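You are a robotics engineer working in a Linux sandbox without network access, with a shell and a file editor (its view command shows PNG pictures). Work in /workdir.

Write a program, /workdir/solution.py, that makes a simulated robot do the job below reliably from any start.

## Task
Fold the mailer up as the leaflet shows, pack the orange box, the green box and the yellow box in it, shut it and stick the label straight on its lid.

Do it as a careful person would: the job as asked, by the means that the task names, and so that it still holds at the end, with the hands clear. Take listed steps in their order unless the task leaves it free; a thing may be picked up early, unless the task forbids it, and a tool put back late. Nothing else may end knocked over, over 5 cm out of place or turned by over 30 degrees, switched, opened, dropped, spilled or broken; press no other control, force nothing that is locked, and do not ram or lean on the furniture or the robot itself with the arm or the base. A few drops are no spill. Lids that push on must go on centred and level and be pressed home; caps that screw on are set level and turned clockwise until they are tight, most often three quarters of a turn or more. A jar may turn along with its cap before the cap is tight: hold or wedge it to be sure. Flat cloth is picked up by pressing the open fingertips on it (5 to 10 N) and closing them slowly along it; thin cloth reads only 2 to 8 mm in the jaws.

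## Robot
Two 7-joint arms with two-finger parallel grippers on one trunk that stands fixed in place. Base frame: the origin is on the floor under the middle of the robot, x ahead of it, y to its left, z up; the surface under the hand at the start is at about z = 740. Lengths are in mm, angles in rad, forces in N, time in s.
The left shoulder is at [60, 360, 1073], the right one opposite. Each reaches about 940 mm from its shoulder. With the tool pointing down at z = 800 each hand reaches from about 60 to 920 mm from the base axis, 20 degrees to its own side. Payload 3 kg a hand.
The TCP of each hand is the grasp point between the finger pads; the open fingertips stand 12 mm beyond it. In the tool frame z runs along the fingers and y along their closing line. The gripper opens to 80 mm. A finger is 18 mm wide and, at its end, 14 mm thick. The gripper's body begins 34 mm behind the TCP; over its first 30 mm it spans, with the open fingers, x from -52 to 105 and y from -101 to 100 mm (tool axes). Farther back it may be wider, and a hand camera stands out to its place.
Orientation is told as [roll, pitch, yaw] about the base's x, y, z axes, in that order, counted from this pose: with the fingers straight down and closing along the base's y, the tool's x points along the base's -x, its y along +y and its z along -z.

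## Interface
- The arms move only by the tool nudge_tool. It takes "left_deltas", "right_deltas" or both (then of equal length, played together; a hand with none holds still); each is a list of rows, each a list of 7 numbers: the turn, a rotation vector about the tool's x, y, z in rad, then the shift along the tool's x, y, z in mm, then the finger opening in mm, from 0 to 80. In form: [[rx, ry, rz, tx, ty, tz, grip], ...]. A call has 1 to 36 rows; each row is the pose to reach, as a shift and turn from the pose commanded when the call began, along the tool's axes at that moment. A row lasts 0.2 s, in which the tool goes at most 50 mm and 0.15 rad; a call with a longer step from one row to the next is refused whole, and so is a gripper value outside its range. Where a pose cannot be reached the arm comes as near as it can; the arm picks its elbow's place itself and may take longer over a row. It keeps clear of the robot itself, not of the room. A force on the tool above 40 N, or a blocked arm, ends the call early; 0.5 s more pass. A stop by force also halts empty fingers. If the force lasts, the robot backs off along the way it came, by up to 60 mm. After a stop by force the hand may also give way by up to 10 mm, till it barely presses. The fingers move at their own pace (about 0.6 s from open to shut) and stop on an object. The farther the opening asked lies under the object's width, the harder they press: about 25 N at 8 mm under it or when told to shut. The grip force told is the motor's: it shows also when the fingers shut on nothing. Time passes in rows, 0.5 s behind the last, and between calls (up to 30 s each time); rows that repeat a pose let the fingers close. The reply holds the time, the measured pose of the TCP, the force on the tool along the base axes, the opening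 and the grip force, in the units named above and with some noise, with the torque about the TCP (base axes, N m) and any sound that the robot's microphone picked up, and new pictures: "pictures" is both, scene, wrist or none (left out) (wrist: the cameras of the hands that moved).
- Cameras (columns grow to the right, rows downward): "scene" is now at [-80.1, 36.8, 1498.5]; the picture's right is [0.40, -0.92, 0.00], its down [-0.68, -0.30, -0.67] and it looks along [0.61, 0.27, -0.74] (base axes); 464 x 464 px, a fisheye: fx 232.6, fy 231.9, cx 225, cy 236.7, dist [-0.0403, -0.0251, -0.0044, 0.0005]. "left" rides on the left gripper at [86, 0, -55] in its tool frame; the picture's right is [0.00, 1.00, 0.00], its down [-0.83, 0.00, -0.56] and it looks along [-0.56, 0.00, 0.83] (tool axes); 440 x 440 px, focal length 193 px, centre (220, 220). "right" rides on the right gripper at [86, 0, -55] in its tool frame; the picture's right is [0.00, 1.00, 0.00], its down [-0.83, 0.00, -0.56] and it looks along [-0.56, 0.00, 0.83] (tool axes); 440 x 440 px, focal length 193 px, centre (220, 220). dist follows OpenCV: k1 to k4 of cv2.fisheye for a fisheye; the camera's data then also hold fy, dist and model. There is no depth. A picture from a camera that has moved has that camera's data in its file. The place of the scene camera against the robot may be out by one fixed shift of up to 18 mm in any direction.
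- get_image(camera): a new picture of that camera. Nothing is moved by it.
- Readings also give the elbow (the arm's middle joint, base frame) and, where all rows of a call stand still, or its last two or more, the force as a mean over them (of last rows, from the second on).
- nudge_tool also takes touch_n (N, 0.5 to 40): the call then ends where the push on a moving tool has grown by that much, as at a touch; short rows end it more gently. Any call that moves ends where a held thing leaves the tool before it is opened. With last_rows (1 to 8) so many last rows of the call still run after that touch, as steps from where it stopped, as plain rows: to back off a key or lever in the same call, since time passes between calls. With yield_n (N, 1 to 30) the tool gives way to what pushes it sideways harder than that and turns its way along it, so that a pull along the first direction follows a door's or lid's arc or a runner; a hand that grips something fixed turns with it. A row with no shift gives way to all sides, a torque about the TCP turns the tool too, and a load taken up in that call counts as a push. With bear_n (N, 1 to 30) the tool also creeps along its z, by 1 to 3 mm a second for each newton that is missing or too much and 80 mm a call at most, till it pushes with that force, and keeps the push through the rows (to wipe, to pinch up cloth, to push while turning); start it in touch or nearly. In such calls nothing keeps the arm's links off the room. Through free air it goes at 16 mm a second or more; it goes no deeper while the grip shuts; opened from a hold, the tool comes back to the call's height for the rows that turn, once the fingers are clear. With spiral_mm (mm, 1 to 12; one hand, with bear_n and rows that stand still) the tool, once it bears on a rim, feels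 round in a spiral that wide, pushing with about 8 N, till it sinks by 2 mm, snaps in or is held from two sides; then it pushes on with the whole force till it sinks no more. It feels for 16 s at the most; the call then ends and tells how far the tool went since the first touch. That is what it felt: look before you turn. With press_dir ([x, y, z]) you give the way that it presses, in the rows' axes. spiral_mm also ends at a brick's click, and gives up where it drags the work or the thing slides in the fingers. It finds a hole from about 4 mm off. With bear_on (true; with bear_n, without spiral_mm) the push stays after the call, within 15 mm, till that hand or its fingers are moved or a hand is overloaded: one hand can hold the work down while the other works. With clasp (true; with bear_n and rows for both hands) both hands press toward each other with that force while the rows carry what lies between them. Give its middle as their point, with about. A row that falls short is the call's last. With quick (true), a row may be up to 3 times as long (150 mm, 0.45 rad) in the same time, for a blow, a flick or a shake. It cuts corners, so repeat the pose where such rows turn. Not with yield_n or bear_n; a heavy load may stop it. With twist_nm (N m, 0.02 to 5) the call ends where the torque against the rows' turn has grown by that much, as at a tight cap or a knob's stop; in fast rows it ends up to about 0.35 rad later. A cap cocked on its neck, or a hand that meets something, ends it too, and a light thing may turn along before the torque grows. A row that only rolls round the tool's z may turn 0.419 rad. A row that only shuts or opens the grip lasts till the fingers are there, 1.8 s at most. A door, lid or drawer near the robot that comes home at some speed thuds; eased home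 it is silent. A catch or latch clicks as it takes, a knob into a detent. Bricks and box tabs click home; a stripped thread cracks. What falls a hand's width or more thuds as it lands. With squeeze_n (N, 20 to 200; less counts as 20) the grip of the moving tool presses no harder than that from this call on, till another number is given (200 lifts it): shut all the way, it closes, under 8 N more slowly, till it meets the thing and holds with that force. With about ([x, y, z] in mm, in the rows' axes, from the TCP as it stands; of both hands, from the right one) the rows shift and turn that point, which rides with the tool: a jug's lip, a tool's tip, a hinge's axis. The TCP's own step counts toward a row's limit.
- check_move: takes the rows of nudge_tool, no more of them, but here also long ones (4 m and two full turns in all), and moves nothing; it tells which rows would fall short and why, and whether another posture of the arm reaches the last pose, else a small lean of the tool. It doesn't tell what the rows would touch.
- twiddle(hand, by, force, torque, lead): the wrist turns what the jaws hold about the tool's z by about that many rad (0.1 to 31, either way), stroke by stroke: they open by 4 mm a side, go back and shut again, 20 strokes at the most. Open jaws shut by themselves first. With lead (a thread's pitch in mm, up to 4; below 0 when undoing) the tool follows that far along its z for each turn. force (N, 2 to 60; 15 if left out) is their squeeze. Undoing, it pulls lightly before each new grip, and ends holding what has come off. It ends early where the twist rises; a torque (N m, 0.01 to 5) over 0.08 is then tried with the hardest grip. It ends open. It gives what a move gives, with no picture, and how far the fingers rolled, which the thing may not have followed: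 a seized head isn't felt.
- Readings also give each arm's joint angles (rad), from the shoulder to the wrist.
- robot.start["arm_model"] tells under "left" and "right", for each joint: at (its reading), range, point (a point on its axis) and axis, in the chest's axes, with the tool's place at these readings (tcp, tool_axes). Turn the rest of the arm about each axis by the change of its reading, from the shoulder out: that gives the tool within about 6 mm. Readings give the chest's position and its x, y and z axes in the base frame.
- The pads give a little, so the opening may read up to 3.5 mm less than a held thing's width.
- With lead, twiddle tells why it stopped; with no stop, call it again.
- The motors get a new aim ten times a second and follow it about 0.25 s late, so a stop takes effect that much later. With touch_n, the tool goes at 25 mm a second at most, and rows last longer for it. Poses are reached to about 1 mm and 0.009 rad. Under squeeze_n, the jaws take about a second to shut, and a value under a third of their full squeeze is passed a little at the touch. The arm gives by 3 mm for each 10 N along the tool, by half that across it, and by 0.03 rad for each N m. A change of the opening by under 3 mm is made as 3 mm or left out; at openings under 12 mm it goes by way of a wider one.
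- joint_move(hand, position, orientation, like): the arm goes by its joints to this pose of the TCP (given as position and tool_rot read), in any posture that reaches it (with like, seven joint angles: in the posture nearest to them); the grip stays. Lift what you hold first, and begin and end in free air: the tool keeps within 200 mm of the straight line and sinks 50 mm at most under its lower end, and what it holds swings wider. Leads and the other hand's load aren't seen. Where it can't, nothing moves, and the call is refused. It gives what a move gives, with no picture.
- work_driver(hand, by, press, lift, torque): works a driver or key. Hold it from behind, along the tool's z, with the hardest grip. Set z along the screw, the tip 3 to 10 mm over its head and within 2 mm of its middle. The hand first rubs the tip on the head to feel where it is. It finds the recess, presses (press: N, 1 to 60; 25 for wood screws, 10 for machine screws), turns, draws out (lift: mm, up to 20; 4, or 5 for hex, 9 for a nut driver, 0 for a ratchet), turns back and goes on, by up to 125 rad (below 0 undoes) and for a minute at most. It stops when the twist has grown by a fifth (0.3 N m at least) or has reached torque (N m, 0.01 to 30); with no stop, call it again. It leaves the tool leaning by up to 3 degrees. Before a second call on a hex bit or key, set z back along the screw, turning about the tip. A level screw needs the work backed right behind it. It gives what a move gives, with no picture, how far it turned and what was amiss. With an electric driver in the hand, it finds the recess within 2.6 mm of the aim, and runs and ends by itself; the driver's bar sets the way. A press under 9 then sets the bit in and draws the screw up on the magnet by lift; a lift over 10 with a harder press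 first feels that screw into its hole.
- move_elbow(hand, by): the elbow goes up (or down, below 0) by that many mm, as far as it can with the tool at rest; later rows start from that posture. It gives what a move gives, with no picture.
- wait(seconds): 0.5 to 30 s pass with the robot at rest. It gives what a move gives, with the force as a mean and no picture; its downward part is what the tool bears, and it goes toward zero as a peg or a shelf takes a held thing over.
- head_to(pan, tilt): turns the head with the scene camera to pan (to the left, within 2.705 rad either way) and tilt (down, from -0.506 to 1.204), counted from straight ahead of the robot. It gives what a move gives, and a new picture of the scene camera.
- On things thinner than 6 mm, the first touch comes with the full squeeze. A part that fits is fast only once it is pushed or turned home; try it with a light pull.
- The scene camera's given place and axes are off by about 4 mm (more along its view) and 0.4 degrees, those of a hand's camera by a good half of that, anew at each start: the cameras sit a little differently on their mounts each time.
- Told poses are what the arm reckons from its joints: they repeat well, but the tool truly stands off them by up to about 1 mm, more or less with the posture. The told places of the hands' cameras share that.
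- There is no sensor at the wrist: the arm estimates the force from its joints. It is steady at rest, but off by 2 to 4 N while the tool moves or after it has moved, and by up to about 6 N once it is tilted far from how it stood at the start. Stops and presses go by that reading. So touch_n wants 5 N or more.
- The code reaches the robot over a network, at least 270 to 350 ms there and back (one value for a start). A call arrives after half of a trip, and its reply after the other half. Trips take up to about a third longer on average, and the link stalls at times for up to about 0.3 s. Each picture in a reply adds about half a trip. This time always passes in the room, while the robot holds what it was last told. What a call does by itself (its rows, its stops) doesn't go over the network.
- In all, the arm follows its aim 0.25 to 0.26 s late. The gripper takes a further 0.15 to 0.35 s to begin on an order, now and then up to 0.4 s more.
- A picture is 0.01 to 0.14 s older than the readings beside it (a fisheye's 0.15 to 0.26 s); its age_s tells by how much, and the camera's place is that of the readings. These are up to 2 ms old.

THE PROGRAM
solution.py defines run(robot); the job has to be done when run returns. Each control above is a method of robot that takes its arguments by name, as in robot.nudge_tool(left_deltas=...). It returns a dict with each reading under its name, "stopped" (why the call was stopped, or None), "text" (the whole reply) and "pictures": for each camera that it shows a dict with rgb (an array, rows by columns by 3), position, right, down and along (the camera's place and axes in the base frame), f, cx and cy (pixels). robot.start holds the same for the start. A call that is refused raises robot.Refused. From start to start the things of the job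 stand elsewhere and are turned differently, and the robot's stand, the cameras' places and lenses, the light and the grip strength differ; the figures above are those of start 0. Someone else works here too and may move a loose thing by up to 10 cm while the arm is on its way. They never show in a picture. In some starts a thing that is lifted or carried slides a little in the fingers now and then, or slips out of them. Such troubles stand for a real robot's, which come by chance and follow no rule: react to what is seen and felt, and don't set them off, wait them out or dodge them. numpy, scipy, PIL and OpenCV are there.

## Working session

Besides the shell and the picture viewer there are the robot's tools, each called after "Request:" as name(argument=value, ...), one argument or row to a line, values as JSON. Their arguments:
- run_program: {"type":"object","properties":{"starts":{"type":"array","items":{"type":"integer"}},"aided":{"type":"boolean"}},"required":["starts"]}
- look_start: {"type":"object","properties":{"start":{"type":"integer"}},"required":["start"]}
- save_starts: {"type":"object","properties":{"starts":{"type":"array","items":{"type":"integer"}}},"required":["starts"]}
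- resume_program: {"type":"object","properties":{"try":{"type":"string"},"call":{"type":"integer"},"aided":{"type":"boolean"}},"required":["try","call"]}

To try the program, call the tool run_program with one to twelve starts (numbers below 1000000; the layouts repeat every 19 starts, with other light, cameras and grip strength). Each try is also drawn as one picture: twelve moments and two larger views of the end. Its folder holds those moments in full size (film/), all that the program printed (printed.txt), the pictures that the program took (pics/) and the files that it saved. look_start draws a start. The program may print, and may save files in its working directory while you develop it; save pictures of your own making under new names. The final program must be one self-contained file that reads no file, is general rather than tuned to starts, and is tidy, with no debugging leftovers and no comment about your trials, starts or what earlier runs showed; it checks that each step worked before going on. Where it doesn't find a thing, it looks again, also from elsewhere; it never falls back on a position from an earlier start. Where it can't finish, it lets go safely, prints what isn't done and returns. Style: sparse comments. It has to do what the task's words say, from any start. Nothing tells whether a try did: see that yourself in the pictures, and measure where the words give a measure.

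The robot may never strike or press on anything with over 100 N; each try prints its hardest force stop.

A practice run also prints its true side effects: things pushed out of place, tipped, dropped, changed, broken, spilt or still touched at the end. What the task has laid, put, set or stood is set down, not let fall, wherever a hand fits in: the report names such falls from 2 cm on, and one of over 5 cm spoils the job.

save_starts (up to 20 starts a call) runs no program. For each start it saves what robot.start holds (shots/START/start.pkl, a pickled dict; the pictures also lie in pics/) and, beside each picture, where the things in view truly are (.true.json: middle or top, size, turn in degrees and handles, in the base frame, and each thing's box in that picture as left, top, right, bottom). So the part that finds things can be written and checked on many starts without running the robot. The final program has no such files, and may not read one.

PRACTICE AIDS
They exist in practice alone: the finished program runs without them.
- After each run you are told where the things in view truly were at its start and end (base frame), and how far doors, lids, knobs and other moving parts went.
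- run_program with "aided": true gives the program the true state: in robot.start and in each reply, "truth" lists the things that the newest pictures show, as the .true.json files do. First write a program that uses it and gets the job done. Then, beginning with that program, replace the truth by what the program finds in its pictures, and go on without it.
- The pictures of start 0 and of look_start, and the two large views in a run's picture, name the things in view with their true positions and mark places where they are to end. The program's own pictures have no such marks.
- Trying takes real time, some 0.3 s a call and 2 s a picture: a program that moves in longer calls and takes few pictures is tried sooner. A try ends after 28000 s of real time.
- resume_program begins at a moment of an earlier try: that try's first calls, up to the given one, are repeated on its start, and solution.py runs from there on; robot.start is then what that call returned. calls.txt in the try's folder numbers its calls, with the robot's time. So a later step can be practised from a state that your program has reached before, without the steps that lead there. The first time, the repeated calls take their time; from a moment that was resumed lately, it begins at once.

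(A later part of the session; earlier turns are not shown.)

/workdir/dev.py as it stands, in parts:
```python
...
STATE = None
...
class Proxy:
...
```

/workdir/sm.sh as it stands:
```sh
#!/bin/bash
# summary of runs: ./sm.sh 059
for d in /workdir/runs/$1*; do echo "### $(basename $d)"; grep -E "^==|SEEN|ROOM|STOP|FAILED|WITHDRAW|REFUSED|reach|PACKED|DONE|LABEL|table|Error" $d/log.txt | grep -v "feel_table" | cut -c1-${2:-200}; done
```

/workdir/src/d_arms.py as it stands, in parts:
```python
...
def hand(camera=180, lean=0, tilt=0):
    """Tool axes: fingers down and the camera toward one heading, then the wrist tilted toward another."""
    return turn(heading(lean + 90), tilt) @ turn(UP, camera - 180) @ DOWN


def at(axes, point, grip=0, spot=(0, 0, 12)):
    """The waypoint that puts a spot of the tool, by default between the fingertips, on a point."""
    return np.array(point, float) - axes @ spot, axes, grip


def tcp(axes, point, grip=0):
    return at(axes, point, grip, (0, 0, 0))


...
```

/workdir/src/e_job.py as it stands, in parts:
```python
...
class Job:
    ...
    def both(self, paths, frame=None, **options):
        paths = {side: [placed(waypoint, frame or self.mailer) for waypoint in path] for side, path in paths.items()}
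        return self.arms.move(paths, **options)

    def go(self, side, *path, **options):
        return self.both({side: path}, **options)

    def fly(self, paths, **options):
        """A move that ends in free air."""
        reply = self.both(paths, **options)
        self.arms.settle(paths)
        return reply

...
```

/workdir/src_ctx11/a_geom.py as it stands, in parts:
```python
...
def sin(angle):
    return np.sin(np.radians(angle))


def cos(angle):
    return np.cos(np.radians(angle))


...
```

```bash
cd /workdir && sed -n 296,548p src/e_job.py
```

```text
        self.arms.move({side: [placed(jaws(60, 0), pose) for pose in self.route(goal)[0]]})
        self.mailer.update(goal)
        # The card can cling to a pad; a stroke downward wipes it off.
        self.go(side, *[jaws(60, 14)] * 3)
        self.go(side, jaws(52, 14), jaws(52, 30), jaws(52, 30), jaws(75, 30), step=4)
        self.fly({side: [jaws(110, 30), jaws(250, 30)]}, step=25)

    # -- Folding --

    def square_up(self, rooms):
        """Cages the flat blank between two fingers and lays it square, its front wall over the table's edge."""
        goal = self.best_place(rooms, [100])[0]

        def post(side, gap, z):
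            axes = hand(90 * side, -90, 20 if side > 0 else 0)
            return at(axes, (-side * (76.3 + gap), side * (152 + gap), z), 0, (-9, 0, 12))

        for height in (110, 50, 50, 50, 50):
            before = self.mailer
            views = self.peek({side: [post(side, 10, height)] for side in HANDS}, 'both')
            self.mailer = find_mailer([view for view in views if view.camera.name != 'scene'], before)
            if not self.mailer:
                self.mailer = before
                raise Trouble('the blank has moved')
            if height < 100 and distance(before, self.mailer) < 3:
                break
        self.skim({side: post(side, 10, SKIM) for side in HANDS})
        posts = {side: post(side, 0.5, SKIM) for side in HANDS}
        self.both({side: [posts[side]] for side in HANDS}, step=2.5)
        poses = self.route(goal)[0]
        self.arms.move({side: [placed(posts[side], pose) for pose in poses + [goal] * 2] for side in HANDS})
        self.mailer.update(goal)
        self.fly({side: [post(side, 4, 1), post(side, 6, 10), post(side, 6, 100)] for side in HANDS})

    def raise_front(self):
        """Hooks the front wall from below at the table's edge and bends it well past upright."""
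        # So near the body only the farther arm has room to bend.
        side = 1 if self.mailer['y'] < 30 else -1
        hook, y = hand(180, 180, 20), np.clip(-side * self.mailer['y'] - 90, -55, 60)

        def holder(z, x=33, out=0):
            return against(hand(180, 0, 40), (x, side * (y - 105 - out), z), 80)

        def finger(x, z):
            return at(hook, (x, side * y, z), 0, (-9, 0, 12))

        def under(angle):
            radius = np.interp(angle, [25, 50, 70, 90], [70.5, 71, 71, 60])
            rim = finger(-61.5 - radius * cos(angle) - 1.5 * sin(angle), 1.5 + radius * sin(angle) - 1.5 * cos(angle))
            return shifted(rim, hook[:, 2] * np.interp(angle, [70, 90], [13, 0]))

        self.both({side: [tcp(hand(), (-60, side * y, 170)), finger(-145, 50)], -side: [holder(170, 33, 60), holder(80)]})
        self.fly({side: [finger(-145, -13)], -side: [holder(7)]})
        self.both({side: [finger(-131, -13)], -side: [holder(-3), holder(-6.5, 30)]}, step=1.6)
        self.go(side, *map(under, [*range(0, 140, 5), *range(140, 157, 2)]))
        self.arms.wait(8)
        self.fly({side: [*map(under, range(150, 69, -10)), finger(-105, 80), tcp(hand(), (-110, side * y, 150))]})
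        self.fly({-side: [holder(120)]})

    def raise_wing(self):
        """Clasps the lid by its wings and lifts the right one by friction, which gives a finger room beneath it."""
        def rim(side, angle, bite, by=0):
            if side > 0:
                return shifted(against(hand(-115), (205, 150 - bite, 0), 0, heading(90)), by)
            return shifted(at_rim(side, 205, 87.5, 62.5, angle, bite), by)

        self.both({side: [rim(side, 0, -30, 150 * UP)] for side in HANDS})
        self.skim({side: rim(side, 0, -8, SKIM * UP) for side in HANDS})
        self.both({side: [rim(side, 0, bite, SKIM * UP) for bite in (0, 4, 4)] for side in HANDS}, step=2)
        self.go(-1, *[rim(-1, angle, np.interp(angle, [30, 70], [4, 2])) for angle in range(3, 61, 3)])
        self.fly({-1: [rim(-1, angle, -4, -3 * UP) for angle in range(54, 15, -8)] + [rim(-1, 20, -15), rim(-1, 20, -15, 100 * UP)],
                  1: [rim(1, 0, bite, SKIM * UP) for bite in (2, 0, -2, -2, -2, -10)] + [rim(1, 0, -10, 130 * UP)]})

    def lift_back(self):
        """Lifts lid and back wall by the raised wing until they no longer lie flat."""
        def under(angle, y=-103, up=0):
            point = (75.5 + 121 * cos(angle) - 12 * sin(angle), y, 2.3 + 121 * sin(angle) + 12 * cos(angle) + up)
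            return at(hand(90, -90, 50), point, 0, (9, 0, 12))

        def holder(z):
            return tcp(hand(), (-28, 20, z), 80)

        self.both({1: [holder(200)], -1: [under(0, -190, 150), under(0, -165, 80)]})
        self.fly({1: [holder(19)], -1: [under(0, -152, 2)]})
        self.both({1: [holder(6)], -1: [under(0, -134)]}, step=1.8)
        self.go(-1, under(0, -130, 10), under(0, -120, 30), under(4), step=5)
        self.go(-1, *map(under, range(8, 113, 4)))
        self.fly({-1: [under(angle, np.interp(angle, [32, 72], [-122, -103])) for angle in range(104, 31, -8)]})
        # The finger stays under the wing while the hold is changed, or the blank would tip onto its lid.
        self.fly({1: [holder(30), holder(150)]})
        self.hold_flap(1)
        self.fly({-1: [under(24, -122), under(24, -190)]})

    def raise_back(self):
        """Pushes the back wall well past upright with a finger behind the lid."""
        if self.mailer['back'] < 20:
            self.lift_back()
        else:
            self.go(-1, shifted(behind_lid(18, 130), 130 * UP))
            self.hold_flap(1)
        self.fly({-1: [behind_lid(18, 110)]})
        self.go(-1, *map(behind_lid, [18, *range(20, 125, 4), *range(127, 149, 3)]))
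        self.arms.wait(20)
        self.fly({-1: [*map(behind_lid, range(140, 55, -8)), behind_lid(56, 140)]})
        self.let_go(1)

    def push_wing(self, side, axes, y, start, end, dwell=0):
        """Pushes a wing of the standing lid along x."""
        away = (start, side * 230, 140)
        self.fly({side: [at(axes, (start, side * 230, 190)), at(axes, away), at(axes, (start, side * y, 137))]})
        self.go(side, *[at(axes, (end, side * y, 137))] * (1 + dwell), step=14)
        self.fly({side: [at(axes, (start, side * (y + 5), 137)), at(axes, away)]})

    def fold_ears(self, side):
        """Sweeps both ears inward one by one, then bends them together past square."""
        def jaws(x, y, grip, z=20, skew=0):
            return at(hand((-90 - skew) * side, (90 - skew) * side, 50), (x, side * y, z), grip, (9, 0, 12))

        self.hold_flap(-side)
        if self.mailer['back'] > 76:
            # With the back wall leaning out a little, its ear swings clear of the side flap.
            self.push_wing(-1, hand(90, -90, 70), 118, 0, 78)
        self.fly({side: [jaws(20, 230, 80, 150), jaws(20, 220, 80, 90)]})
        self.go(side, jaws(56, 175, 80), jaws(56, 134, 80), step=20)
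        # The skew keeps the palm off the end of the front ear.
        self.go(side, jaws(20, 134, 80), jaws(0, 132, 80), jaws(2, 122, 56, 20, 6), *[jaws(3, 105, 44, 20, 12)] * 2, step=8)
        self.go(side, jaws(3, 135, 44, 20, 12), jaws(0, 185, 44), jaws(-125, 185, 0), jaws(-125, 134, 0), step=20)
        self.go(side, jaws(-70, 136, 0), jaws(-50, 130, 0), jaws(-36, 116, 0), jaws(-32, 99, 0), step=8)
        self.go(side, jaws(-32, 160, 0), jaws(2, 160, 48), jaws(2, 150, 48), step=20)
        self.go(side, jaws(2, 120, 48), jaws(3, 108, 44), step=8)
        self.go(side, jaws(3, 95, 48), jaws(3, 86, 57), jaws(3, 81, 65), jaws(3, 76, 76), step=3)
        for x in (-1, 7):
            self.go(side, jaws(x, 76, 76), step=2)
            self.arms.wait(5)
        self.fly({side: [jaws(0, 130, 50, 30), jaws(0, 200, 50, 80)]}, step=15)
        self.let_go(-side)

    def stand_walls(self):
        """Nudges the front and back wall upright."""
        axes = hand(-90, 90, 60)
        self.hold_flap(-1)
        self.fly({1: [at(axes, (-110, 200, 150)), at(axes, (-110, 170, 70))]})
        self.go(1, *[at(axes, (x, y, 55)) for x, y in ((-110, 80), (-78, 80), (-75, 80), (-95, 80))], at(axes, (-95, 200, 90)), step=15)
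        self.push_wing(1, axes, 135, 95 + 135 * cos(self.mailer['back']) / sin(self.mailer['back']), 66)
        self.let_go(-1)

    def flatten_wing(self):
        """Pinches the right wing and bends it back out of the right wall's way."""
        def jaws(angle, grip=0, radius=45, z=146):
            return tcp(hand(90 - angle, -90 - angle, 75), (65, -87.5, z) + radius * heading(-90 - angle), grip)

        start = min(self.mailer['wing', -1], 20)
        self.hold_wall()
        self.fly({-1: [jaws(start, 56, 150, 190), jaws(start, 56, 100)]})
        self.go(-1, jaws(start, 56), *[jaws(start)] * 3, step=15)
        self.go(-1, *map(jaws, [*np.linspace(start, -24, 9), -24, -24, -24, -17, -10, -4]))
        self.fly({-1: [jaws(-4, 30)] * 3 + [jaws(-4, 30, 140)]}, step=20)
        self.let_go(1)

    def fold_wall(self, side):
        if side > 0:
            self.hold_flap(-1)
        else:
            self.hold_wall()
        x = -5 if side > 0 else -25
        outer, fold = self.mailer['outer', side], self.mailer['top', side] + self.mailer['inner', side]
        if outer + fold < 24:
            self.lift_flap(side)
        if outer < 10:
            self.crease_wall(side, x, np.clip(outer + fold, 26, 60))
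        self.roll_wall(side, x)
        self.latch_wall(side, x)
        self.let_go(-side)

    def lift_flap(self, side):
        """Lifts the end of a side flap by friction, then again from beneath, and bends its inner wall up."""
        def rim(angle, bite, by=0):
            return shifted(at_rim(side, 0, 176, 72, angle, bite), by)

        self.go(side, rim(0, -8, 130 * UP))
        self.skim({side: rim(0, -8, SKIM * UP)})
        self.go(side, *[rim(0, bite, SKIM * UP) for bite in (2, 6, 6)], step=1.3)
        self.go(side, *[rim(angle, np.interp(angle, [20, 60], [6, 3])) for angle in range(3, 55, 3)])
        self.go(side, *[rim(angle, -4) for angle in range(54, 5, -8)], rim(6, 4, SKIM * UP), step=5)
        self.go(side, *[rim(angle, np.interp(angle, [10, 60], [6, 14])) for angle in range(10, 87, 4)])
        self.fly({side: [*[rim(angle, 8) for angle in range(78, 27, -10)], rim(28, -12), rim(28, -12, 90 * UP)]})

    def crease_wall(self, side, x, slope):
        """Pinches the inner wall and raises the outer wall with it, which breaks the crease at the floor."""
        def jaws(outer, fold, grip=0, radius=48, tilt=None):
            axes = hand(180, 90 * side, 90 - outer - fold if tilt is None else tilt)
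            return at(axes, on_wall(side, x, outer, fold, radius), grip, (0, side * max(grip / 2, 1.5), 12))

        entry = jaws(0, slope - 12, 76, 77, 0)
        self.fly({side: [shifted(entry, 120 * UP), shifted(entry, 30 * UP)]})
        self.go(side, entry, jaws(2, max(slope - 12, 25), 70, 64, 0), jaws(7, 45, 56, 54, 5), jaws(12, 62, 40),
                *[jaws(12, 62, grip) for grip in (28, 16, 8, 0, 0)], step=6)
        if self.arms.width(side) < 1:
            raise Trouble('the inner wall is not in the jaws')
        self.go(side, *[jaws(outer, 58 + 0.35 * outer) for outer in range(15, 55, 3)])
        self.fly({side: [jaws(40, 62), jaws(26, 48), *[jaws(26, 48, 14)] * 3, jaws(26, 48, 14, 100)]}, step=8)

    def roll_wall(self, side, x):
        """Rolls the flap up over the ears until the jaws straddle it."""
        def behind(outer):
            # Columns: outer wall, fold, the contact's distance from the fold, the hand's tilt, its opening.
            stations = np.array([(14, 22, 66, 25, 0), (16, 40, 52, 25, 0), (20, 54, 52, 25, 0), (32, 68, 53, 28, 0),
                                 (58, 78, 53, 43, 78), (70, 85, 47, 39, 72), (76, 87, 45, 34, 42), (88, 90, 45, 22, 42)])
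            _, fold, radius, tilt, grip = (np.interp(outer, stations[:, 0], column) for column in stations.T)
            axes = hand(180, 90 * side, tilt)
            corners = fingertips(grip) @ axes.T
            foremost = np.average(corners, 0, np.exp(-side * corners[:, 1] / 1.5))
            return on_wall(side, x, outer, fold, radius) - foremost * (0, 1, 1), axes, grip

        def straddle(z, tilt, grip):
            return at(hand(180, 90 * side, tilt), (x, side * 101, z), grip, (0, side * grip / 2, 12))

        self.fly({side: [shifted(behind(14), 90 * UP), behind(14)]})
        self.go(side, *map(behind, range(16, 89, 2)), step=7)
        self.go(side, straddle(50, 10, 42), straddle(35, 0, 42), step=4)
        self.go(side, *[straddle(35, 0, grip) for grip in (36, 30, 24)], step=3)

    def latch_wall(self, side, x):
        """Squeezes the double wall, then presses its top down and inward until the tabs click into the floor."""
        def palm(z, tilt=0, grip=0):
            return at(hand(180, -90 * side, tilt), (x, side * 95, z - 20), grip, (0, 0, -14))

        self.arms.clicked = False
        self.go(side, *[palm(82)] * 4, step=2)
        if not 6 < self.arms.width(side) < 30:
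            raise Trouble('the wall is not in the jaws')
        for _ in range(4):
            if self.arms.width(side) < 12:
                break
            self.go(side, *[palm(82, 6)] * 3, *[palm(82, -4)] * 3, palm(82), swing=0.045)
        # Tilted, the loose jaws keep the inner wall flat without braking it.
        self.go(side, *[palm(82, 0, 14)] * 4, *[palm(82, 16, 14)] * 2, swing=0.05)
        self.go(side, *[palm(65, 16, 14)] * 2, step=1.6)
        if side > 0:
            # While the back wall leans in, the corner of its ear keeps the wall's top up.
            self.let_go(-1)
            self.fly({-1: [behind_lid(68, 130), behind_lid(68)]})
            self.go(-1, behind_lid(80), behind_lid(91), step=5)
        for tilt in (18, 18, 20, 16, 22, 19, 15, 18):
            if not self.arms.clicked:
                self.go(side, *[palm(73, tilt, 14)] * 3, *[palm(64.5, tilt, 14)] * 2, step=1.6)
        self.fly({side: [palm(76, 10, 30), palm(76, 10, 30), palm(82, 0, 30), palm(140, 0, 30)]}, step=10, swing=0.06)
        if side > 0:
            self.fly({-1: [behind_lid(91, 130)]})
        if not self.arms.clicked:
            raise Trouble('the tabs did not click')

    # -- Packing --
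```

```bash
cd /workdir && cat src/a_geom.py src/d_arms.py; cat x.py; cat lt.sh; cat dev.py
```

```text
"""Fold a mailer, pack three boxes in it, shut it and stick the label on its lid.

Lengths are in mm and angles in degrees. The mailer's own frame has its origin on the
table under the middle of the floor panel, x toward the lid and y to the left.
A side is 1 for left and -1 for right.
"""
import cv2
import numpy as np
from scipy.spatial.transform import Rotation

TABLE = 740.0
UP = np.array([0.0, 0.0, 1.0])
HANDS = {1: 'left', -1: 'right'}
DOWN = np.diag([-1.0, 1.0, -1.0])


class Trouble(Exception):
    """A step did not go as it should."""


def sin(angle):
    return np.sin(np.radians(angle))


def cos(angle):
    return np.cos(np.radians(angle))


def heading(angle):
    return np.array([cos(angle), sin(angle), 0.0])


def turn(axis, angle):
    x, y, z = axis
    cross = np.array([[0, -z, y], [z, 0, -x], [-y, x, 0]])
    return np.eye(3) + sin(angle) * cross + (1 - cos(angle)) * cross @ cross


def place(points, pose):
    """Points of a thing's own frame in the base frame."""
    return np.asarray(points, float) @ turn(UP, pose['yaw']).T + [pose['x'], pose['y'], pose['z']]


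def local(points, pose):
    return (np.asarray(points, float) - [pose['x'], pose['y'], pose['z']]) @ turn(UP, pose['yaw'])


def block(xs, ys, zs):
    return np.array([(x, y, z) for x in xs for y in ys for z in zs], float)


def patch(x0, x1, y0, y1, z=0.0, gap=10):
    """A level rectangle as evenly spread points."""
    xs, ys = (np.linspace(a, b, int((b - a) / gap) + 2) for a, b in ((x0, x1), (y0, y1)))
    return block(xs, ys, [z])


def ring(half_x, half_y, z=0.0, gap=10):
    points = patch(-half_x, half_x, -half_y, half_y, z, gap)
    return points[np.isclose(abs(points[:, :2]), [half_x, half_y]).any(1)]


# ---- The mailer ----

def mirrored(half):
    return half + [(x, -y) for x, y in half[::-1]]


def die_cut():
    """Each panel of the flat blank: its parent, a point and the axis of its crease, and its outline."""
    ear = [(63.5, 95), (132.3, 95), (130.3, 126), (117, 151.7), (66, 151.7), (63.5, 148)]
    wing = [(137, 87.5), (142, 105), (154, 123), (170, 138), (187, 150), (225, 150), (247, 87.5)]
    panels = {
        'floor': (None, None, None, mirrored([(-61.5, 98.5), (61.5, 98.5)])),
        'front': ('floor', (-61.5, 0), (0, 1), mirrored([(-134.5, 95), (-61.5, 95)])),
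        'back': ('floor', (61.5, 0), (0, -1), mirrored([(61.5, 95), (134.5, 95)])),
        'lid': ('back', (134.5, 0), (0, -1), mirrored([(134.5, 87.5), (254, 87.5)])),
        'tuck': ('lid', (254, 0), (0, -1), mirrored([(254, 81.5), (302, 81.5), (315, 76), (320, 64)]))}
    for side in HANDS:
        for name, parent, outline in (
                ('front ear', 'front', [(-x, y) for x, y in ear]),
                ('back ear', 'back', ear),
                ('wing', 'lid', wing),
                ('outer', 'floor', [(-62.3, 98.5), (62.3, 98.5), (62.3, 171.4), (-62.3, 171.4)]),
                ('top', ('outer', side), [(-58.5, 171.4), (58.5, 171.4), (58.5, 178.2), (-58.5, 178.2)]),
                ('inner', ('top', side), [(-58.3, 178.2), (58.3, 178.2), (55, 248), (-55, 248)])):
            outline = [(x, side * y) for x, y in outline]
            panels[name, side] = (parent, (0, outline[0][1]), (side, 0), outline)
    return panels


PANELS = die_cut()
SLABS = {name: np.array([(x, y, z) for z in (0, 3) for x, y in panel[3]]) for name, panel in PANELS.items()}


def mailer_bodies(state):
    """The corners of each panel, for a state that holds the pose and the angle of each crease."""
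    frames = {'floor': (turn(UP, state['yaw']), place((0, 0, 0), state))}
    for name, (parent, point, axis, _) in PANELS.items():
        if parent:
            axes, origin = frames[parent]
            hinge, fold = np.array([*point, 1.5]), turn((*axis, 0), state[name])
            frames[name] = axes @ fold, origin + axes @ (hinge - fold @ hinge)
    return [SLABS[name] @ axes.T + origin for name, (axes, origin) in frames.items()]


def surface(bodies, gap=12):
    """Points spread over slabs."""
    points = []
    for body in bodies:
        face = body[len(body) // 2:]
        for a, b in zip(face, np.roll(face, 1, 0)):
            for rim in np.linspace(a, b, int(np.linalg.norm(a - b) / gap) + 1, endpoint=False):
                points += [rim, (rim + face.mean(0)) / 2]
    return np.array(points)


# ---- The arms ----
# A waypoint is the TCP's place, the tool's axes and the opening of the jaws.

def hand(camera=180, lean=0, tilt=0):
    """Tool axes: fingers down and the camera toward one heading, then the wrist tilted toward another."""
    return turn(heading(lean + 90), tilt) @ turn(UP, camera - 180) @ DOWN


def at(axes, point, grip=0, spot=(0, 0, 12)):
    """The waypoint that puts a spot of the tool, by default between the fingertips, on a point."""
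    return np.array(point, float) - axes @ spot, axes, grip


def tcp(axes, point, grip=0):
    return at(axes, point, grip, (0, 0, 0))


def fingertips(grip):
    return block((-9, 9), (-grip / 2 - 14, -grip / 2, grip / 2, grip / 2 + 14), [12])


def against(axes, point, grip=0, normal=UP, blend=0.2):
    """The waypoint at which the foremost corners of the fingertips touch a surface at a point."""
    corners = fingertips(grip) @ axes.T
    depth = -corners @ normal
    middle = np.average(corners, 0, np.exp((depth - depth.max()) / blend))
    return np.array(point, float) - middle + normal * (depth.max() + middle @ normal), axes, grip


def placed(waypoint, pose):
    point, axes, grip = waypoint
    return place(point, pose), turn(UP, pose['yaw']) @ axes, grip


def shifted(waypoint, by):
    return waypoint[0] + by, *waypoint[1:]


def lean_and_spin(axes):
    """Tool axes as three numbers that blend without winding the wrist the long way round."""
    axis = np.cross(-UP, axes[:, 2])
    size = np.linalg.norm(axis)
    lean = axis * np.arctan2(size, -axes[2, 2]) / max(size, 1e-12)
    spun = Rotation.from_rotvec(-lean).as_matrix() @ axes @ DOWN
    return np.array([lean[0], lean[1], np.arctan2(spun[1, 0], spun[0, 0])])


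def blend(start, end, share):
    a, b, spin = lean_and_spin(start[1]) * (1 - share) + lean_and_spin(end[1]) * share
    axes = Rotation.from_rotvec([a, b, 0]).as_matrix() @ turn(UP, np.degrees(spin)) @ DOWN
    return start[0] + (end[0] - start[0]) * share, axes, end[2]


class Arms:
    """Moves the hands through waypoints of the base frame and keeps track of what they are told."""

    def __init__(self, robot):
        self.robot, self.reply, self.clicked = robot, robot.start, False
        self.aim = {side: (*self.pose(side), min(self.width(side), 80.0)) for side in HANDS}

    def pose(self, side):
        point, angles = (self.reply[HANDS[side] + key] for key in ('_position', '_tool_rot'))
        return np.array(point, float), Rotation.from_euler('xyz', angles).as_matrix() @ DOWN

    def width(self, side):
        return self.reply[HANDS[side] + '_width']

    def joints(self, side):
        return [float(angle) for angle in self.reply[HANDS[side] + '_joint angles']]

    def settle(self, sides=HANDS):
        """Takes the measured poses as the commanded ones, which they are in free air and after a stop."""
        for side in sides:
            self.aim[side] = (*self.pose(side), self.aim[side][2])

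    def rows(self, paths, step, swing):
        rows, last = [], {side: self.aim[side] for side in paths}
        for i in range(max(map(len, paths.values()))):
            goal = {side: path[min(i, len(path) - 1)] for side, path in paths.items()}
            count = 1 + int(max(max(np.linalg.norm(goal[side][0] - last[side][0]) / step,
                                    np.linalg.norm(lean_and_spin(goal[side][1]) - lean_and_spin(last[side][1])) / swing)
                                for side in paths) - 0.001)
            rows += [{side: blend(last[side], goal[side], (j + 1) / count) for side in paths} for j in range(count)]
            last = goal
        return rows

    def move(self, paths, step=45, swing=0.13, carrying=False, pictures=None):
        """Follows a path with one hand or both, by at most step mm and swing rad in a row."""
        rows = self.rows(paths, step, swing)
        while rows:
            batch, rows = rows[:36], rows[36:]
            options = {'pictures': pictures} if pictures and not rows else {}
            for side in paths:
                origin, axes, _ = self.aim[side]
                options[HANDS[side] + '_deltas'] = [
                    [*Rotation.from_matrix(axes.T @ row[side][1]).as_rotvec().tolist(),
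                     *((row[side][0] - origin) @ axes).tolist(), float(row[side][2])] for row in batch]
            try:
                self.reply = self.robot.nudge_tool(**options)
            except self.robot.Refused as refusal:
                raise Trouble(str(refusal))
            self.aim.update(batch[-1])
            self.clicked |= 'click' in self.reply['text']
            wanted = dict(self.aim)
            stop = self.reply['stopped'] or 'out of reach' in self.reply['text'] and 'a pose is out of reach'
            if stop:
                self.settle()
                if carrying or 'left the tool' not in stop:
                    raise Trouble(stop)
                idle = {side: [wanted[side]] for side in HANDS if side not in paths}
                if idle:
                    self.move(idle, step=2)
                gaps = [sum(np.linalg.norm(row[side][0] - self.aim[side][0]) for side in paths) for row in batch]
                rows = batch[np.argmin(gaps):] + rows
        return self.reply

    def unwind(self, side):
        """Brings an elbow that has swung aside back up; the hand needs plenty of room."""
        name, joints = HANDS[side], self.joints(side)
        like = [joints[0] + joints[2], 0, 0, joints[3], 0, joints[5], joints[6]]
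        try:
            self.reply = self.robot.joint_move(hand=name, position=self.reply[name + '_position'],
                                               orientation=self.reply[name + '_tool_rot'], like=like)
        except self.robot.Refused:
            return
        self.settle([side])

    def wait(self, seconds):
        self.reply = self.robot.wait(seconds=seconds)

def run(robot):
    global PX, DENSE
    st = pickle.loads(zlib.decompress(base64.b64decode(STATE)))
    PX = px = Proxy(robot, 37); px.start = dict(robot.start, pictures={})
    job = px.job = Job(px); job.__dict__.update(st['job'])
    def under(angle, y=-103, up=0):
        point = (75.5 + 121 * cos(angle) - 12 * sin(angle), y, 2.3 + 121 * sin(angle) + 12 * cos(angle) + up)
        return at(hand(90, -90, 50), point, 0, (9, 0, 12))
    def holder(z):
        return tcp(hand(), (-28, 20, z), 80)
    job.both({1: [holder(200)], -1: [under(0, -190, 150), under(0, -165, 80)]})
    job.fly({1: [holder(19)], -1: [under(0, -152, 2)]})
    job.both({1: [holder(6)], -1: [under(0, -134)]}, step=1.8)
    job.go(-1, under(0, -130, 10), under(0, -120, 30), step=5)
    DENSE = ('trial',)
    def trial():
        job.go(-1, under(4), step=5)
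        for a in range(8, 33, 4): job.go(-1, under(a))
    trial()
#!/bin/bash
d=$(ls -d /workdir/runs/* | tail -1); sed 's/ t=[0-9]* \([a-z]\)[a-z_]*:[0-9]*/ \1/; s/ tilt 0//; s/ STOP stopped in row [0-9]* ([a-z ]*): the \([a-z]*\).*/ STOP-\1/; s/ w=0.0//; s/\[[0-9]*\]//g; s/\.0\([,)]\)/\1/g; s/ e=-\?[01]\.\?[0-9]\?,-\?[01]\.\?[0-9]\?,-\?[01]\.[0-9]//g' $d/log.txt | awk '/^ +T/ {print; next} /^ +[A-Z]|^==/ {print "\n" $0; next} {printf "%s |", $0}' | sed 's/  */ /g' | grep -v '^$' | cut -c1-${1:-230}


# ======== DEV ========
import pickle, time, traceback, base64, zlib
STATE = None
STOP = None
DENSE = ()
KEYS = ()
SHORT = {'front': 'F', 'back': 'B', 'lid': 'lid', 'tuck': 'tuck', **{(k, s): n + v for s, n in ((1, 'l'), (-1, 'r')) for k, v in {'front ear': 'FE', 'back ear': 'BE', 'wing': 'W', 'outer': 'O', 'top': 'T', 'inner': 'I'}.items()}}
LONG = {'mailer front wall': 'front', 'mailer back wall': 'back', 'mailer lid': 'lid', 'mailer tuck flap': 'tuck', **{f'mailer {HANDS[s]} {a}': (k, s) for s in HANDS for a, k in {'front ear': 'front ear', 'back ear': 'back ear', 'lid wing': 'wing', 'outer wall': 'outer', 'wall top': 'top', 'inner wall': 'inner'}.items()}}
QR = np.array([[-2.86, -1.73, -2.86, 0.1, -2.86, -0.58, -3.65], [2.86, 1.73, 2.86, 3.04, 2.86, 3.12, 2.08]])
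def L(*a):
    with open('log.txt', 'a') as f: print(*a, file=f)
def truth_of(reply):
    T = {}
    for t in reply.get('truth') or []:
        if t['name'] in LONG: T[LONG[t['name']]] = t['now']
        elif t['name'] == 'mailer': T.update(x=t['centre'][0], y=t['centre'][1], yaw=(t['yaw'] + 180) % 180 - 90, tilt=t['tilt'], zz=t['centre'][2])
        else: T[t['name']] = t
    return T
def fmt(p): return '(%.1f,%.1f,%.1f)' % (p['x'], p['y'], p['yaw']) if p and 'x' in p else str(None)
class Proxy:
    def __init__(s, r, n=0): s.r, s.n, s.Refused, s.start, s.job, s.last, s.T = r, n, r.Refused, r.start, None, r.start, {}
    def __getattr__(s, name):
        f = getattr(s.r, name)
        def call(**k):
            where = [fr for fr in traceback.extract_stack() if fr.name not in ('move', 'both', 'go', 'fly', 'call', 'peek', 'wait', '<lambda>')][-1]
            dense = name == 'nudge_tool' and 'pictures' not in k and any(fr.name in DENSE for fr in traceback.extract_stack())
            if dense: k['pictures'] = 'both'
            try: rep = f(**k)
            except s.Refused as e:
                L('   REFUSED', where.name, e); raise
            s.n += 1; s.last = rep if rep['pictures'] else s.last; s.T.update(truth_of(rep))
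            msg = ''
            for side, h in HANDS.items():
                if h + '_deltas' in k:
                    o, ax, _ = s.job.arms.aim[side]; want = o + ax @ np.array(k[h + '_deltas'][-1][3:6])
                    e = (np.array(rep[h + '_position']) - want) @ turn(UP, s.job.mailer['yaw'])
                    msg += ' %s[%d] e=%s w=%.1f' % (h[0], len(k[h + '_deltas']), ','.join('%.1f' % v for v in e), rep[h + '_width']) + (' g=%.0f' % rep[h + '_grip_force'] if rep[h + '_grip_force'] > 2 and rep[h + '_width'] > 1 else '')
                q = np.array(rep[h + '_joint angles']); mg = np.minimum(q - QR[0], QR[1] - q)
                if h + '_deltas' in k and mg.min() < 0.15 or k.get('hand') == h: msg += ' %sq=%s' % (h[0], ','.join('%.1f' % v for v in q))
                F = np.array(rep[h + '_ft_force']) @ turn(UP, s.job.mailer['yaw'])
                if np.abs(F).max() > 4: msg += ' %sF=%s' % (h[0], ','.join('%.0f' % v for v in F))
            odd = [l for l in rep['text'].split('\n') if any(w in l for w in ('reach', 'heard', 'short', 'itself', 'near'))]
            L(s.n, 't=%.0f' % rep['clock'], '%s:%d' % (where.name, where.lineno), msg, 'STOP ' + rep['stopped'][:90] if rep['stopped'] else '', *[l[:200] for l in odd])
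            if dense:
                T = truth_of(rep); L('        T', fmt(T), 'tilt', T.get('tilt'), *['%s=%.1f' % (n, T[k]) for k, n in SHORT.items() if abs(T.get(k, 0)) > 2.5 and (not KEYS or n in KEYS)])
            return rep
        return call
def pack_pics(views):
    return [(v.camera.name, {**v.picture, 'rgb': cv2.imencode('.png', v.picture['rgb'])[1]}, v.opening) for v in views]
_vinit = View.__init__
def vinit(s, c, p, opening=None): _vinit(s, c, p, opening); s.opening = opening
View.__init__ = vinit
PX = None
def record(kind, views, *args):
    with open('looks.pkl', 'ab') as f:
        pickle.dump(dict(kind=kind, n=PX.n, pics=pack_pics(views), args=args, truth=truth_of(PX.last), cams={n: dict(c.__dict__) for n, c in PX.job.cameras.items()}), f)
_fm, _fl, _fb, _pk = find_mailer, find_label, find_box, packed
def find_mailer(views, state, moved=(), span=None):
    t = time.process_time(); out = _fm(views, state, moved, span); record('mailer', views, dict(state), list(moved), span, out); T = truth_of(PX.last)
    if out: L('   SEEN', fmt(out), 'true', fmt(T), 'tilt', T.get('tilt'), 'ov=%.2f' % overlap(views, 'brown', mailer_bodies(out)), *['%s=%.0f/%s' % (n, out[k], '%.0f' % T[k] if k in T else '?') for k, n in SHORT.items() if abs(out[k]) > 2.5 or abs(T.get(k, 0)) > 2.5], 'cpu %.1f' % (time.process_time() - t))
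    else: L('   NOT SEEN span', span, 'true', fmt(T), *['%s=%.0f' % (n, T[k]) for k, n in SHORT.items() if abs(T.get(k, 0)) > 2.5])
    return out
def tt(name):
    t = truth_of(PX.last).get(name); return t and (t['centre'], t['yaw'], t['tilt'])
def find_label(views, guess):
    out = _fl(views, guess); record('label', views, dict(guess), out); L('   LABEL', fmt(out), 'true', tt('label')); return out
def find_box(view, name, guess, board, *a):
    out = _fb(view, name, guess, board, *a); record('box', [view], name, dict(guess), board, a, out); L('   BOX', name, fmt(out), 'true', tt(name + ' box')); return out
def packed(views, name, mailer):
    out = _pk(views, name, mailer); record('packed', views, name, dict(mailer), out); t = tt(name + ' box')
    L('   PACKED', name, out, t and (local(t[0], mailer).round(), t[1] - round(mailer['yaw']), t[2])); return out
_bp = Job.best_place
def best_place(s, rooms, depths):
    g, gap = _bp(s, rooms, depths); L('   ROOM', rooms[0], 'now %.0f' % s.gaps(rooms[0], s.mailer)[0], 'best', fmt(g), '%.0f' % gap); return g, gap
Job.best_place = best_place
_att = Job.withdraw
def withdraw(s):
    import sys
    L('   WITHDRAW', str(sys.exc_info()[1])[:60], *[f'{fr.name}:{fr.lineno}' for fr in traceback.extract_tb(sys.exc_info()[2])]); _att(s)
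Job.withdraw = withdraw
def run(robot):
    global PX
    st = pickle.loads(zlib.decompress(base64.b64decode(STATE))) if STATE else None
    PX = px = Proxy(robot, st['n'] if st else 0)
    if st: px.start = dict(robot.start, pictures={})
    job = px.job = Job(px)
    if st:
        job.__dict__.update(st['job'])
        for n, d in st['cams'].items(): job.cameras[n] = Camera.__new__(Camera); job.cameras[n].__dict__.update(d)
        if st['boxes']: job.look()
    steps = job.steps(); states = {}
    for i, (name, step) in enumerate(steps):
        if st and i < st['i']: continue
        states[i] = dict(i=i, name=name, n=px.n, boxes=name.startswith('pack'), job={k: pickle.loads(pickle.dumps(v)) for k, v in job.__dict__.items() if k not in ('robot', 'arms', 'cameras', 'views')}, cams={n: dict(c.__dict__) for n, c in job.cameras.items()})
        pickle.dump(states, open('states.pkl', 'wb'))
        if i == STOP: print('stopped before', name); return
        L('==', i, name, 'call', px.n)
        try: step()
        except Trouble as trouble:
            job.withdraw(); print(f'Stopped in {i} {name}: {trouble}'); L('FAILED', name, trouble); return
        except Exception:
            L('FAILED', traceback.format_exc()); raise
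        if i == 0: L('   table', fmt(job.table), 'board', fmt(job.board), 'label', fmt(job.label), *[(n, c.fix.round(1)) for n, c in job.cameras.items()])
    L('DONE'); print('done')
```

```bash
cd /workdir && ls runs | tail -5; ./lt.sh 200; cat build.py; ./sm.sh 085_start12 200 | head -50
```

```text
086_start8
087_start8
088_start8
089_start12
090_start12
38 r l w=79.8 r |39 r l w=79.8 r |40 r l e=0.5,0.2,9.1 w=79.8 lF=-4,8,20 r |41 r lF=-4,7,20 r |42 t lF=-4,7,21 r | T (487,-116,0) rW=55.2
43 t lF=-4,7,20 r | T (487,-116,0) B=3.2 lid=-2.7 rW=61.6
44 t lF=-5,7,21 r | T (487,-116,0) rW=68.3
45 t lF=-4,8,21 r | T (487,-116,0) rW=72.4
46 t lF=-4,7,21 r | T (487,-116,0) rW=74.7
47 t lF=-3,7,19 r | T (487,-116,0) rW=76.4
48 t lF=-4,7,20 r | T (487,-116,0) rW=70.4
49 t lF=-4,7,20 r | T (487,-116,0) rW=40.7
"""build.py [stop=N] [from=RUN:STEP] [x=extra.py] | final"""
import sys,glob,pickle,zlib,base64
s=''.join(open(f).read() for f in sorted(glob.glob('/workdir/src/*.py')))
A=dict(a.split('=') for a in sys.argv[1:] if '=' in a)
if 'final' not in sys.argv:
    d=open('/workdir/dev.py').read()
    if 'stop' in A: d=d.replace('STOP = None','STOP = '+A['stop'])
    if 'dense' in A: d=d.replace('DENSE = ()','DENSE = '+repr(A['dense'].split(',')))
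    if 'tries' in A: s=s.replace('for _ in range(4):\n            trouble','for _ in range(%s):\n            trouble'%A['tries'])
    if 'split' in A: s=s.replace('batch, rows = rows[:36], rows[36:]','k = %s if any(fr.name in DENSE for fr in traceback.extract_stack()) else 36; batch, rows = rows[:k], rows[k:]'%A['split'])
    if 'keys' in A: d=d.replace('KEYS = ()','KEYS = '+repr(A['keys'].split(',')))
    if 'from' in A:
        run,i=A['from'].split(':'); run=glob.glob(f'/workdir/runs/{run}*')[0]; st=pickle.load(open(run+'/states.pkl','rb'))[int(i)]
        d=d.replace('STATE = None','STATE = '+repr(base64.b64encode(zlib.compress(pickle.dumps(st))).decode())); print('resume',run.split('/')[-1],'call',st['n'],st['name'])
    s+=d
    if 'x' in A: s+=open(A['x']).read()
open('/workdir/solution.py','w').write(s); compile(s,'s','exec')
### 085_start12
== 0 find the things call 0
   NOT SEEN span None true (383.0,-130.0,-16.0)
   SEEN (385.8,-129.6,-16.3) true (383.0,-130.0,-16.0) tilt 0 ov=0.97 cpu 0.7
   table (251.6,0.0,0.5) board (502.9,-475.4,111.7) label (511.6,276.0,6.0) ('scene', array([-8. ,  5.8, -0.5, -0. , -0.1, -0.5, -0.2])) ('right', array([ 2.3, -0.4,  1.1,  0.1, -0.1,  0. ,  0.3])) ('
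== 1 lay the blank square call 4
   ROOM front now 28 best (352.7,-129.1,0.5) 40
   SEEN (383.5,-130.0,-16.3) true (383.0,-130.0,-16.0) tilt 0 ov=0.97 cpu 0.3
   SEEN (382.7,-130.4,-16.1) true (383.0,-130.0,-16.0) tilt 0 ov=0.97 cpu 0.5
   SEEN (354.9,-129.2,0.2) true (355.0,-130.0,0.0) tilt 0 ov=0.97 cpu 0.4
== 2 raise the front wall call 12
   SEEN (355.3,-128.7,-0.2) true (355.0,-129.0,0.0) tilt 0 ov=0.96 F=92/? lFE=-26/-26 rFE=-27/-26 cpu 0.8
== 3 raise a wing call 23
   ROOM wing now -7 best (487.6,-112.9,0.5) 23
   SEEN (487.8,-114.1,0.4) true (488.0,-114.0,0.0) tilt 0 ov=0.96 F=91/? lFE=-26/-26 rFE=-26/-26 cpu 0.3
   ROOM wing now 22 best (487.6,-112.9,0.5) 23
   SEEN (487.0,-115.4,0.3) true (487.0,-116.0,0.0) tilt 0 ov=0.96 F=91/? lFE=-26/-26 rFE=-26/-26 rW=19/? cpu 0.5
== 4 raise the back wall call 37
   ROOM back now 17 best (477.6,-118.0,0.5) 20
   SEEN (488.1,-114.9,0.6) true (488.0,-116.0,0.0) tilt 0 ov=0.96 F=91/? lFE=-26/-26 rFE=-26/-26 rW=58/? cpu 1.1
   ROOM back now 17 best (477.6,-118.0,0.5) 20
   SEEN (487.8,-115.1,0.7) true (488.0,-116.0,1.0) tilt 0 ov=0.96 F=91/? lFE=-26/-26 rFE=-26/-26 rW=60/? cpu 1.1
   ROOM back now 17 best (477.6,-118.0,0.5) 20
78 t=319 lift_back:959  l[11] e=0.6,-0.2,9.4 w=79.8 r[11] e=-0.3,-5.7,0.5 w=0.0 STOP stopped in row 10 (left hand): the force on the tool passed its limit at 40 N (the reading
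   WITHDRAW stopped in row 10 (left hand): the force on the tool passed  attempt:1321 raise_back:971 lift_back:959 both:692 move:559
   SEEN (488.5,-115.7,0.8) true (488.0,-117.0,1.0) tilt 0 ov=0.95 F=91/? lFE=-26/-26 rFE=-26/-26 rW=60/? cpu 1.8
   ROOM back now 18 best (477.6,-118.0,0.5) 20
   SEEN (489.0,-115.9,0.6) true (489.0,-117.0,0.0) tilt 0 ov=0.95 F=91/? lFE=-26/-26 rFE=-26/-26 rW=62/? cpu 1.4
   WITHDRAW it does not look as it should run:1488 <lambda>:1339 attempt:1329
FAILED raise the back wall it does not look as it should
```

```bash
cd /workdir && cat > x.py <<'E'

def run(robot):
    global PX, DENSE
    st = pickle.loads(zlib.decompress(base64.b64decode(STATE)))
    PX = px = Proxy(robot, 37); px.start = dict(robot.start, pictures={})
    job = px.job = Job(px); job.__dict__.update(st['job'])
    def under(angle, y=-96, up=0):
        point = (75.5 + 121 * cos(angle) - 12 * sin(angle), y, 2.3 + 121 * sin(angle) + 12 * cos(angle) + up)
        return at(hand(90, -90, 50), point, 0, (9, 0, 12))
    def holder(z):
        return tcp(hand(), (-28, 20, z), 80)
    job.both({1: [holder(200)], -1: [under(0, -190, 150), under(0, -165, 80)]})
    job.fly({1: [holder(19)], -1: [under(0, -152, 2)]})
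    job.both({1: [holder(6)], -1: [under(0, -134)]}, step=1.8)
    job.go(-1, under(0, -130, 10), under(0, -120, 26), step=5)
    DENSE = ('trial',)
    def trial():
        job.go(-1, under(0, -102, 1), step=5)
        job.go(-1, under(0, -96, 1), step=2)
        for a in (4, 8, 12, 16, 24, 32): job.go(-1, under(a), step=8)
        for a in (48, 64, 80, 96, 112): job.go(-1, *map(under, range(a - 12, a + 1, 4)))
        job.fly({-1: [under(angle, np.interp(angle, [32, 72, 104], [-122, -103, -96])) for angle in range(104, 31, -8)]})
    trial()
E
python3 build.py from=085_start12:4 x=x.py keys=B,lid,rW
```

```text
resume 085_start12 call 37 raise the back wall
```

Request:
resume_program(
  try="085_start12",
  call=37,
  aided=true,
)

```text
start 12: the program ran to its end; ended at 175 s after 18 calls; force stops 0; side effects: sk box is still touched; picture: runs/091_start12/film.png
truly, at the start (base frame, mm): mailer middle [383.0, -130.0, 741.0], turned -106.0 degrees; orange box middle [579.0, -443.0, 756.0], turned 115.0 degrees; mailer inside top [387.0, -131.0, 743.0], turned -106.0 degrees; green box middle [501.0, -474.0, 756.0], turned 108.0 degrees; yellow box middle [423.0, -505.0, 756.0], turned 114.0 degrees; label middle [508.0, 277.0, 815.0], turned -85.0 degrees; mailer left back ear middle [510.0, -39.0, 741.0], turned to 0.0 degrees (shut 90.0, open 0.0); mailer left outer wall middle [421.0, 0.0, 741.0], turned to 0.0 degrees (shut 90.0, open 0.0); mailer back wall middle [477.0, -157.0, 741.0], turned to -0.0 degrees (shut 90.0, open 0.0); mailer left wall top middle [432.0, 38.0, 741.0], turned to 0.0 degrees (shut 90.0, open 0.0); mailer left lid wing middle [602.0, -75.0, 741.0], turned to 0.0 degrees (shut 90.0, open 0.0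); mailer left inner wall middle [444.0, 76.0, 741.0], turned to 0.0 degrees (shut 90.0, open 0.0); mailer right inner wall middle [323.0, -335.0, 741.0], turned to 0.0 degrees (shut 90.0, open 0.0); mailer lid middle [570.0, -185.0, 741.0], turned to -0.0 degrees (shut 90.0, open 0.0); mailer right wall top middle [334.0, -297.0, 741.0], turned to 0.0 degrees (shut 90.0, open 0.0); mailer left front ear middle [325.0, 15.0, 741.0], turned to -0.0 degrees (shut 90.0, open 0.0)
truly, at the end (base frame, mm): mailer middle [488.0, -116.0, 741.0], turned -89.0 degrees; orange box middle [579.0, -443.0, 756.0], turned 115.0 degrees; mailer inside top [492.0, -116.0, 743.0], turned -89.0 degrees; green box middle [501.0, -474.0, 756.0], turned 108.0 degrees; yellow box middle [423.0, -505.0, 756.0], turned 114.0 degrees; label middle [508.0, 277.0, 815.0], turned -85.0 degrees; mailer front wall middle [427.0, -116.0, 778.0], turned to 90.1 degrees (shut 90.0, open 0.0); mailer right lid wing middle [634.0, -222.0, 847.0], turned to 39.1 degrees (shut 90.0, open 0.0); mailer right back ear middle [577.0, -237.0, 766.0], turned to 0.0 degrees (shut 90.0, open 0.0); mailer left front ear middle [413.0, 3.0, 777.0], turned to -26.2 degrees (shut 90.0, open 0.0); mailer back wall middle [576.0, -114.0, 767.0], turned to 43.9 degrees (shut 90.0, open 0.0); mailer left outer wall middle [487.0, 19.0, 742.0], turned to 0.0 degrees (shut 90.0, open 0.0); mailer lid middle [645.0, -113.0, 834.0], turned to 0.7 degrees (shut 90.0, open 0.0); mailer right front ear middle [416.0, -236.0, 777.0], turned to -26.2 degrees (shut 90.0, open 0.0); mailer left back ear middle [573.0, 8.0, 766.0], turned to 0.1 degrees (shut 90.0, open 0.0); mailer right outer wall middle [490.0, -251.0, 741.0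], turned to 0.0 degrees (shut 90.0, open 0.0)
truly, parts that move: mailer left back ear turns from 90 (shut) to 0 (open) degrees: 0 at the start, 0 to 0.1 on the way, 0.1 at the end; mailer left outer wall turns from 90 (shut) to 0 (open) degrees: 0 at the start, 0 to 0 on the way, 0 at the end; mailer back wall turns from 90 (shut) to 0 (open) degrees: -0 at the start, -0 to 102 on the way, 43.9 at the end; mailer left wall top turns from 90 (shut) to 0 (open) degrees: 0 at the start, 0 to 0 on the way, -0 at the end; mailer left lid wing turns from 90 (shut) to 0 (open) degrees: 0 at the start, 0 to 0 on the way, 0 at the end; mailer left inner wall turns from 90 (shut) to 0 (open) degrees: 0 at the start, 0 to 0 on the way, -0 at the end; mailer right inner wall turns from 90 (shut) to 0 (open) degrees: 0 at the start, 0 to 0 on the way, -0 at the end; mailer lid turns from 90 (shut) to 0 (open) degrees: -0 at the start, -3.9 to 5.1 on the way, 0.7 at the end
```

```bash
cd /workdir && ./lt.sh 200
```

```text
38 r l w=79.8 r |39 r l w=79.8 r |40 r l e=0,-0.5,9.1 w=79.6 lF=-6,6,21 r |41 r lF=-6,5,20 r |42 t lF=-5,5,20 r | T (487,-116,0) rW=42.6
43 t lF=-5,5,20 r e=-0.4,-2.3,-0.3 rF=2,-5,-0 | T (488,-116,1) rW=49.4
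44 t lF=-5,5,20 r rF=3,-4,-3 | T (488,-116,1) B=5.3 lid=-3.9 rW=53.1
45 t lF=-4,5,21 r | T (488,-115,1) B=7.4 rW=50.1
46 t lF=-4,4,20 r | T (488,-115,1) B=10.8 lid=3.3 rW=49.9
47 t lF=-3,5,20 r | T (489,-115,1) B=14.3 lid=4.7 rW=49.5
48 t lF=-3,5,20 r | T (489,-115,1) B=22.6 lid=4.9 rW=50.2
49 t lF=-3,5,20 r rF=2,-4,-0 | T (489,-115,1) B=30.3 lid=5.1 rW=49.7
50 t lF=-3,5,20 r | T (489,-115,1) B=46.5 lid=5.1 rW=52.6
51 t lF=-2,4,19 r | T (489,-115,1) B=62.6 lid=4.6 rW=52.2
52 t lF=-3,5,20 r | T (489,-115,1) B=78.5 lid=4.4 rW=54.1
53 t lF=-3,5,20 r rF=3,-4,0 | T (489,-115,1) B=93.8 lid=4.2 rW=55.5
54 t lF=-4,5,20 r | T (488,-116,1) B=102.0 rW=78.1
55 t lF=-4,5,20 r | T (488,-116,1) B=43.9 rW=39.1
```

```bash
cd /workdir && python3 - <<'E'
p='src/e_job.py'; s=open(p).read()
s=s.replace("def under(angle, y=-103, up=0):","def under(angle, y=-97, up=0):")
s=s.replace("""        self.go(-1, under(0, -130, 10), under(0, -120, 30), under(4), step=5)
        self.go(-1, *map(under, range(8, 113, 4)))
        self.fly({-1: [under(angle, np.interp(angle, [32, 72], [-122, -103])) for angle in range(104, 31, -8)]})
""","""        # Close to its crease the wing carries the lid without folding.
        self.go(-1, under(0, -130, 10), under(0, -120, 26), under(0, -102, 2), under(2), under(6), step=5)
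        self.go(-1, *map(under, range(8, 105, 4)))
        self.fly({-1: [under(angle, np.interp(angle, [32, 72, 104], [-122, -103, -97])) for angle in range(96, 31, -8)]})
""")
open(p,'w').write(s)
E
cat t_route.py; python3 build.py final; python3 t_route.py 2>&1 | cut -c1-260
```

```text
import pickle,types,numpy as np,time
from lk import m
LAY=pickle.load(open('v/layouts.pkl','rb'))
rooms=list(m.ROOM)
def upd(j,room):
    M=j.mailer
    if room=='front': M['front']=86
    if room=='wing': M['wing',-1]=30
    if room=='back': M['back']=82
    for s,n in ((1,'left'),(-1,'right')):
        if room==n+' ears': M['front ear',s]=M['back ear',s]=88
        if room==n+' wall': M['outer',s]=M['top',s]=M['inner',s]=90
    if room=='pack': j.boxes={}
for k in range(19):
    Y=LAY[k]; j=m.Job.__new__(m.Job); j.mailer=dict(dict.fromkeys(list(m.PANELS)[1:],0.0),z=740.); j.mailer.update(Y['mailer'])
    j.table,j.board,j.label=dict(Y['table']),dict(Y['board']),dict(Y['label']); j.boxes=dict.fromkeys(m.BOXES); out=[]
    for i,room in enumerate(rooms):
        goal,gap=j.best_place(rooms[i:],[100] if i==0 else np.arange(75,256,10))
        if i==0 or not j.gaps(room,j.mailer)[0]>min(8,gap-3):
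            poses,g=j.route(goal); direct=len(poses)<=len(m.slide(j.mailer,goal))+1
            out.append('%s(%.0f,%.0f)g%.0f r%.0f%s'%(room,goal['x'],goal['y'],gap,g,'' if direct else 'L')); j.mailer.update(goal)
        upd(j,room)
    print(k,' | '.join(out))
0 front(500,105)g40 r10 | left ears(485,55)g15 r10
1 front(450,80)g40 r10 | left ears(445,30)g15 r10
2 front(450,-20)g30 r10 | wing(525,-55)g-3 r-2 | back(435,-5)g12 r4 | right ears(435,5)g10 r10 | left ears(425,120)g-10 r10 | pack(505,-60)g30 r10
3 front(400,65)g31 r10 | wing(455,90)g18 r10 | left ears(435,45)g-7 r10 | left wall(455,55)g5 r10
4 front(450,50)g21 r10 | right ears(445,90)g15 r10 | left ears(425,30)g-2 r9L | left wall(445,205)g14 r10 | lid(505,5)g30 r10
5 front(400,55)g30 r10 | wing(475,75)g19 r10 | right ears(425,110)g8 r10 | left ears(405,20)g5 r10 | left wall(425,55)g9 r10
6 front(450,115)g40 r10 | left ears(595,70)g3 r10 | left wall(445,110)g14 r10
7 front(500,-75)g33 r10 | back(485,-20)g22 r10 | left ears(475,-105)g7 r10L | left wall(485,-85)g25 r10
8 front(500,5)g40 r10 | left ears(495,-90)g28 r10
9 front(350,-60)g38 r10 | wing(505,-5)g30 r10 | right ears(445,0)g14 r10 | left ears(435,-35)g11 r10 | left wall(425,-40)g9 r10
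10 front(500,130)g40 r10 | left ears(485,85)g16 r10 | right wall(505,130)g30 r10
11 front(500,10)g31 r-3L | right ears(485,35)g17 r10 | left ears(475,-40)g-4 r-1 | left wall(475,-5)g15 r10
12 front(350,-120)g40 r10 | wing(455,-90)g18 r10 | left ears(415,-135)g8 r10 | right wall(485,-95)g25 r10
13 front(500,60)g40 r10 | left ears(485,10)g5 r10L | left wall(485,50)g17 r10
14 front(450,-45)g40 r9 | left ears(475,-145)g21 r10
15 front(500,0)g40 r10 | left ears(485,-45)g10 r10
16 front(450,90)g34 r10 | back(505,115)g24 r10 | right ears(465,130)g20 r10 | left ears(425,65)g10 r10
17 front(400,55)g32 r10 | wing(475,80)g22 r10 | left ears(415,35)g8 r10 | right wall(505,75)g30 r10
18 front(400,-20)g40 r10 | wing(505,-30)g30 r10 | back(505,-70)g4 r10 | right ears(445,-50)g15 r10 | left ears(445,-105)g13 r10
```

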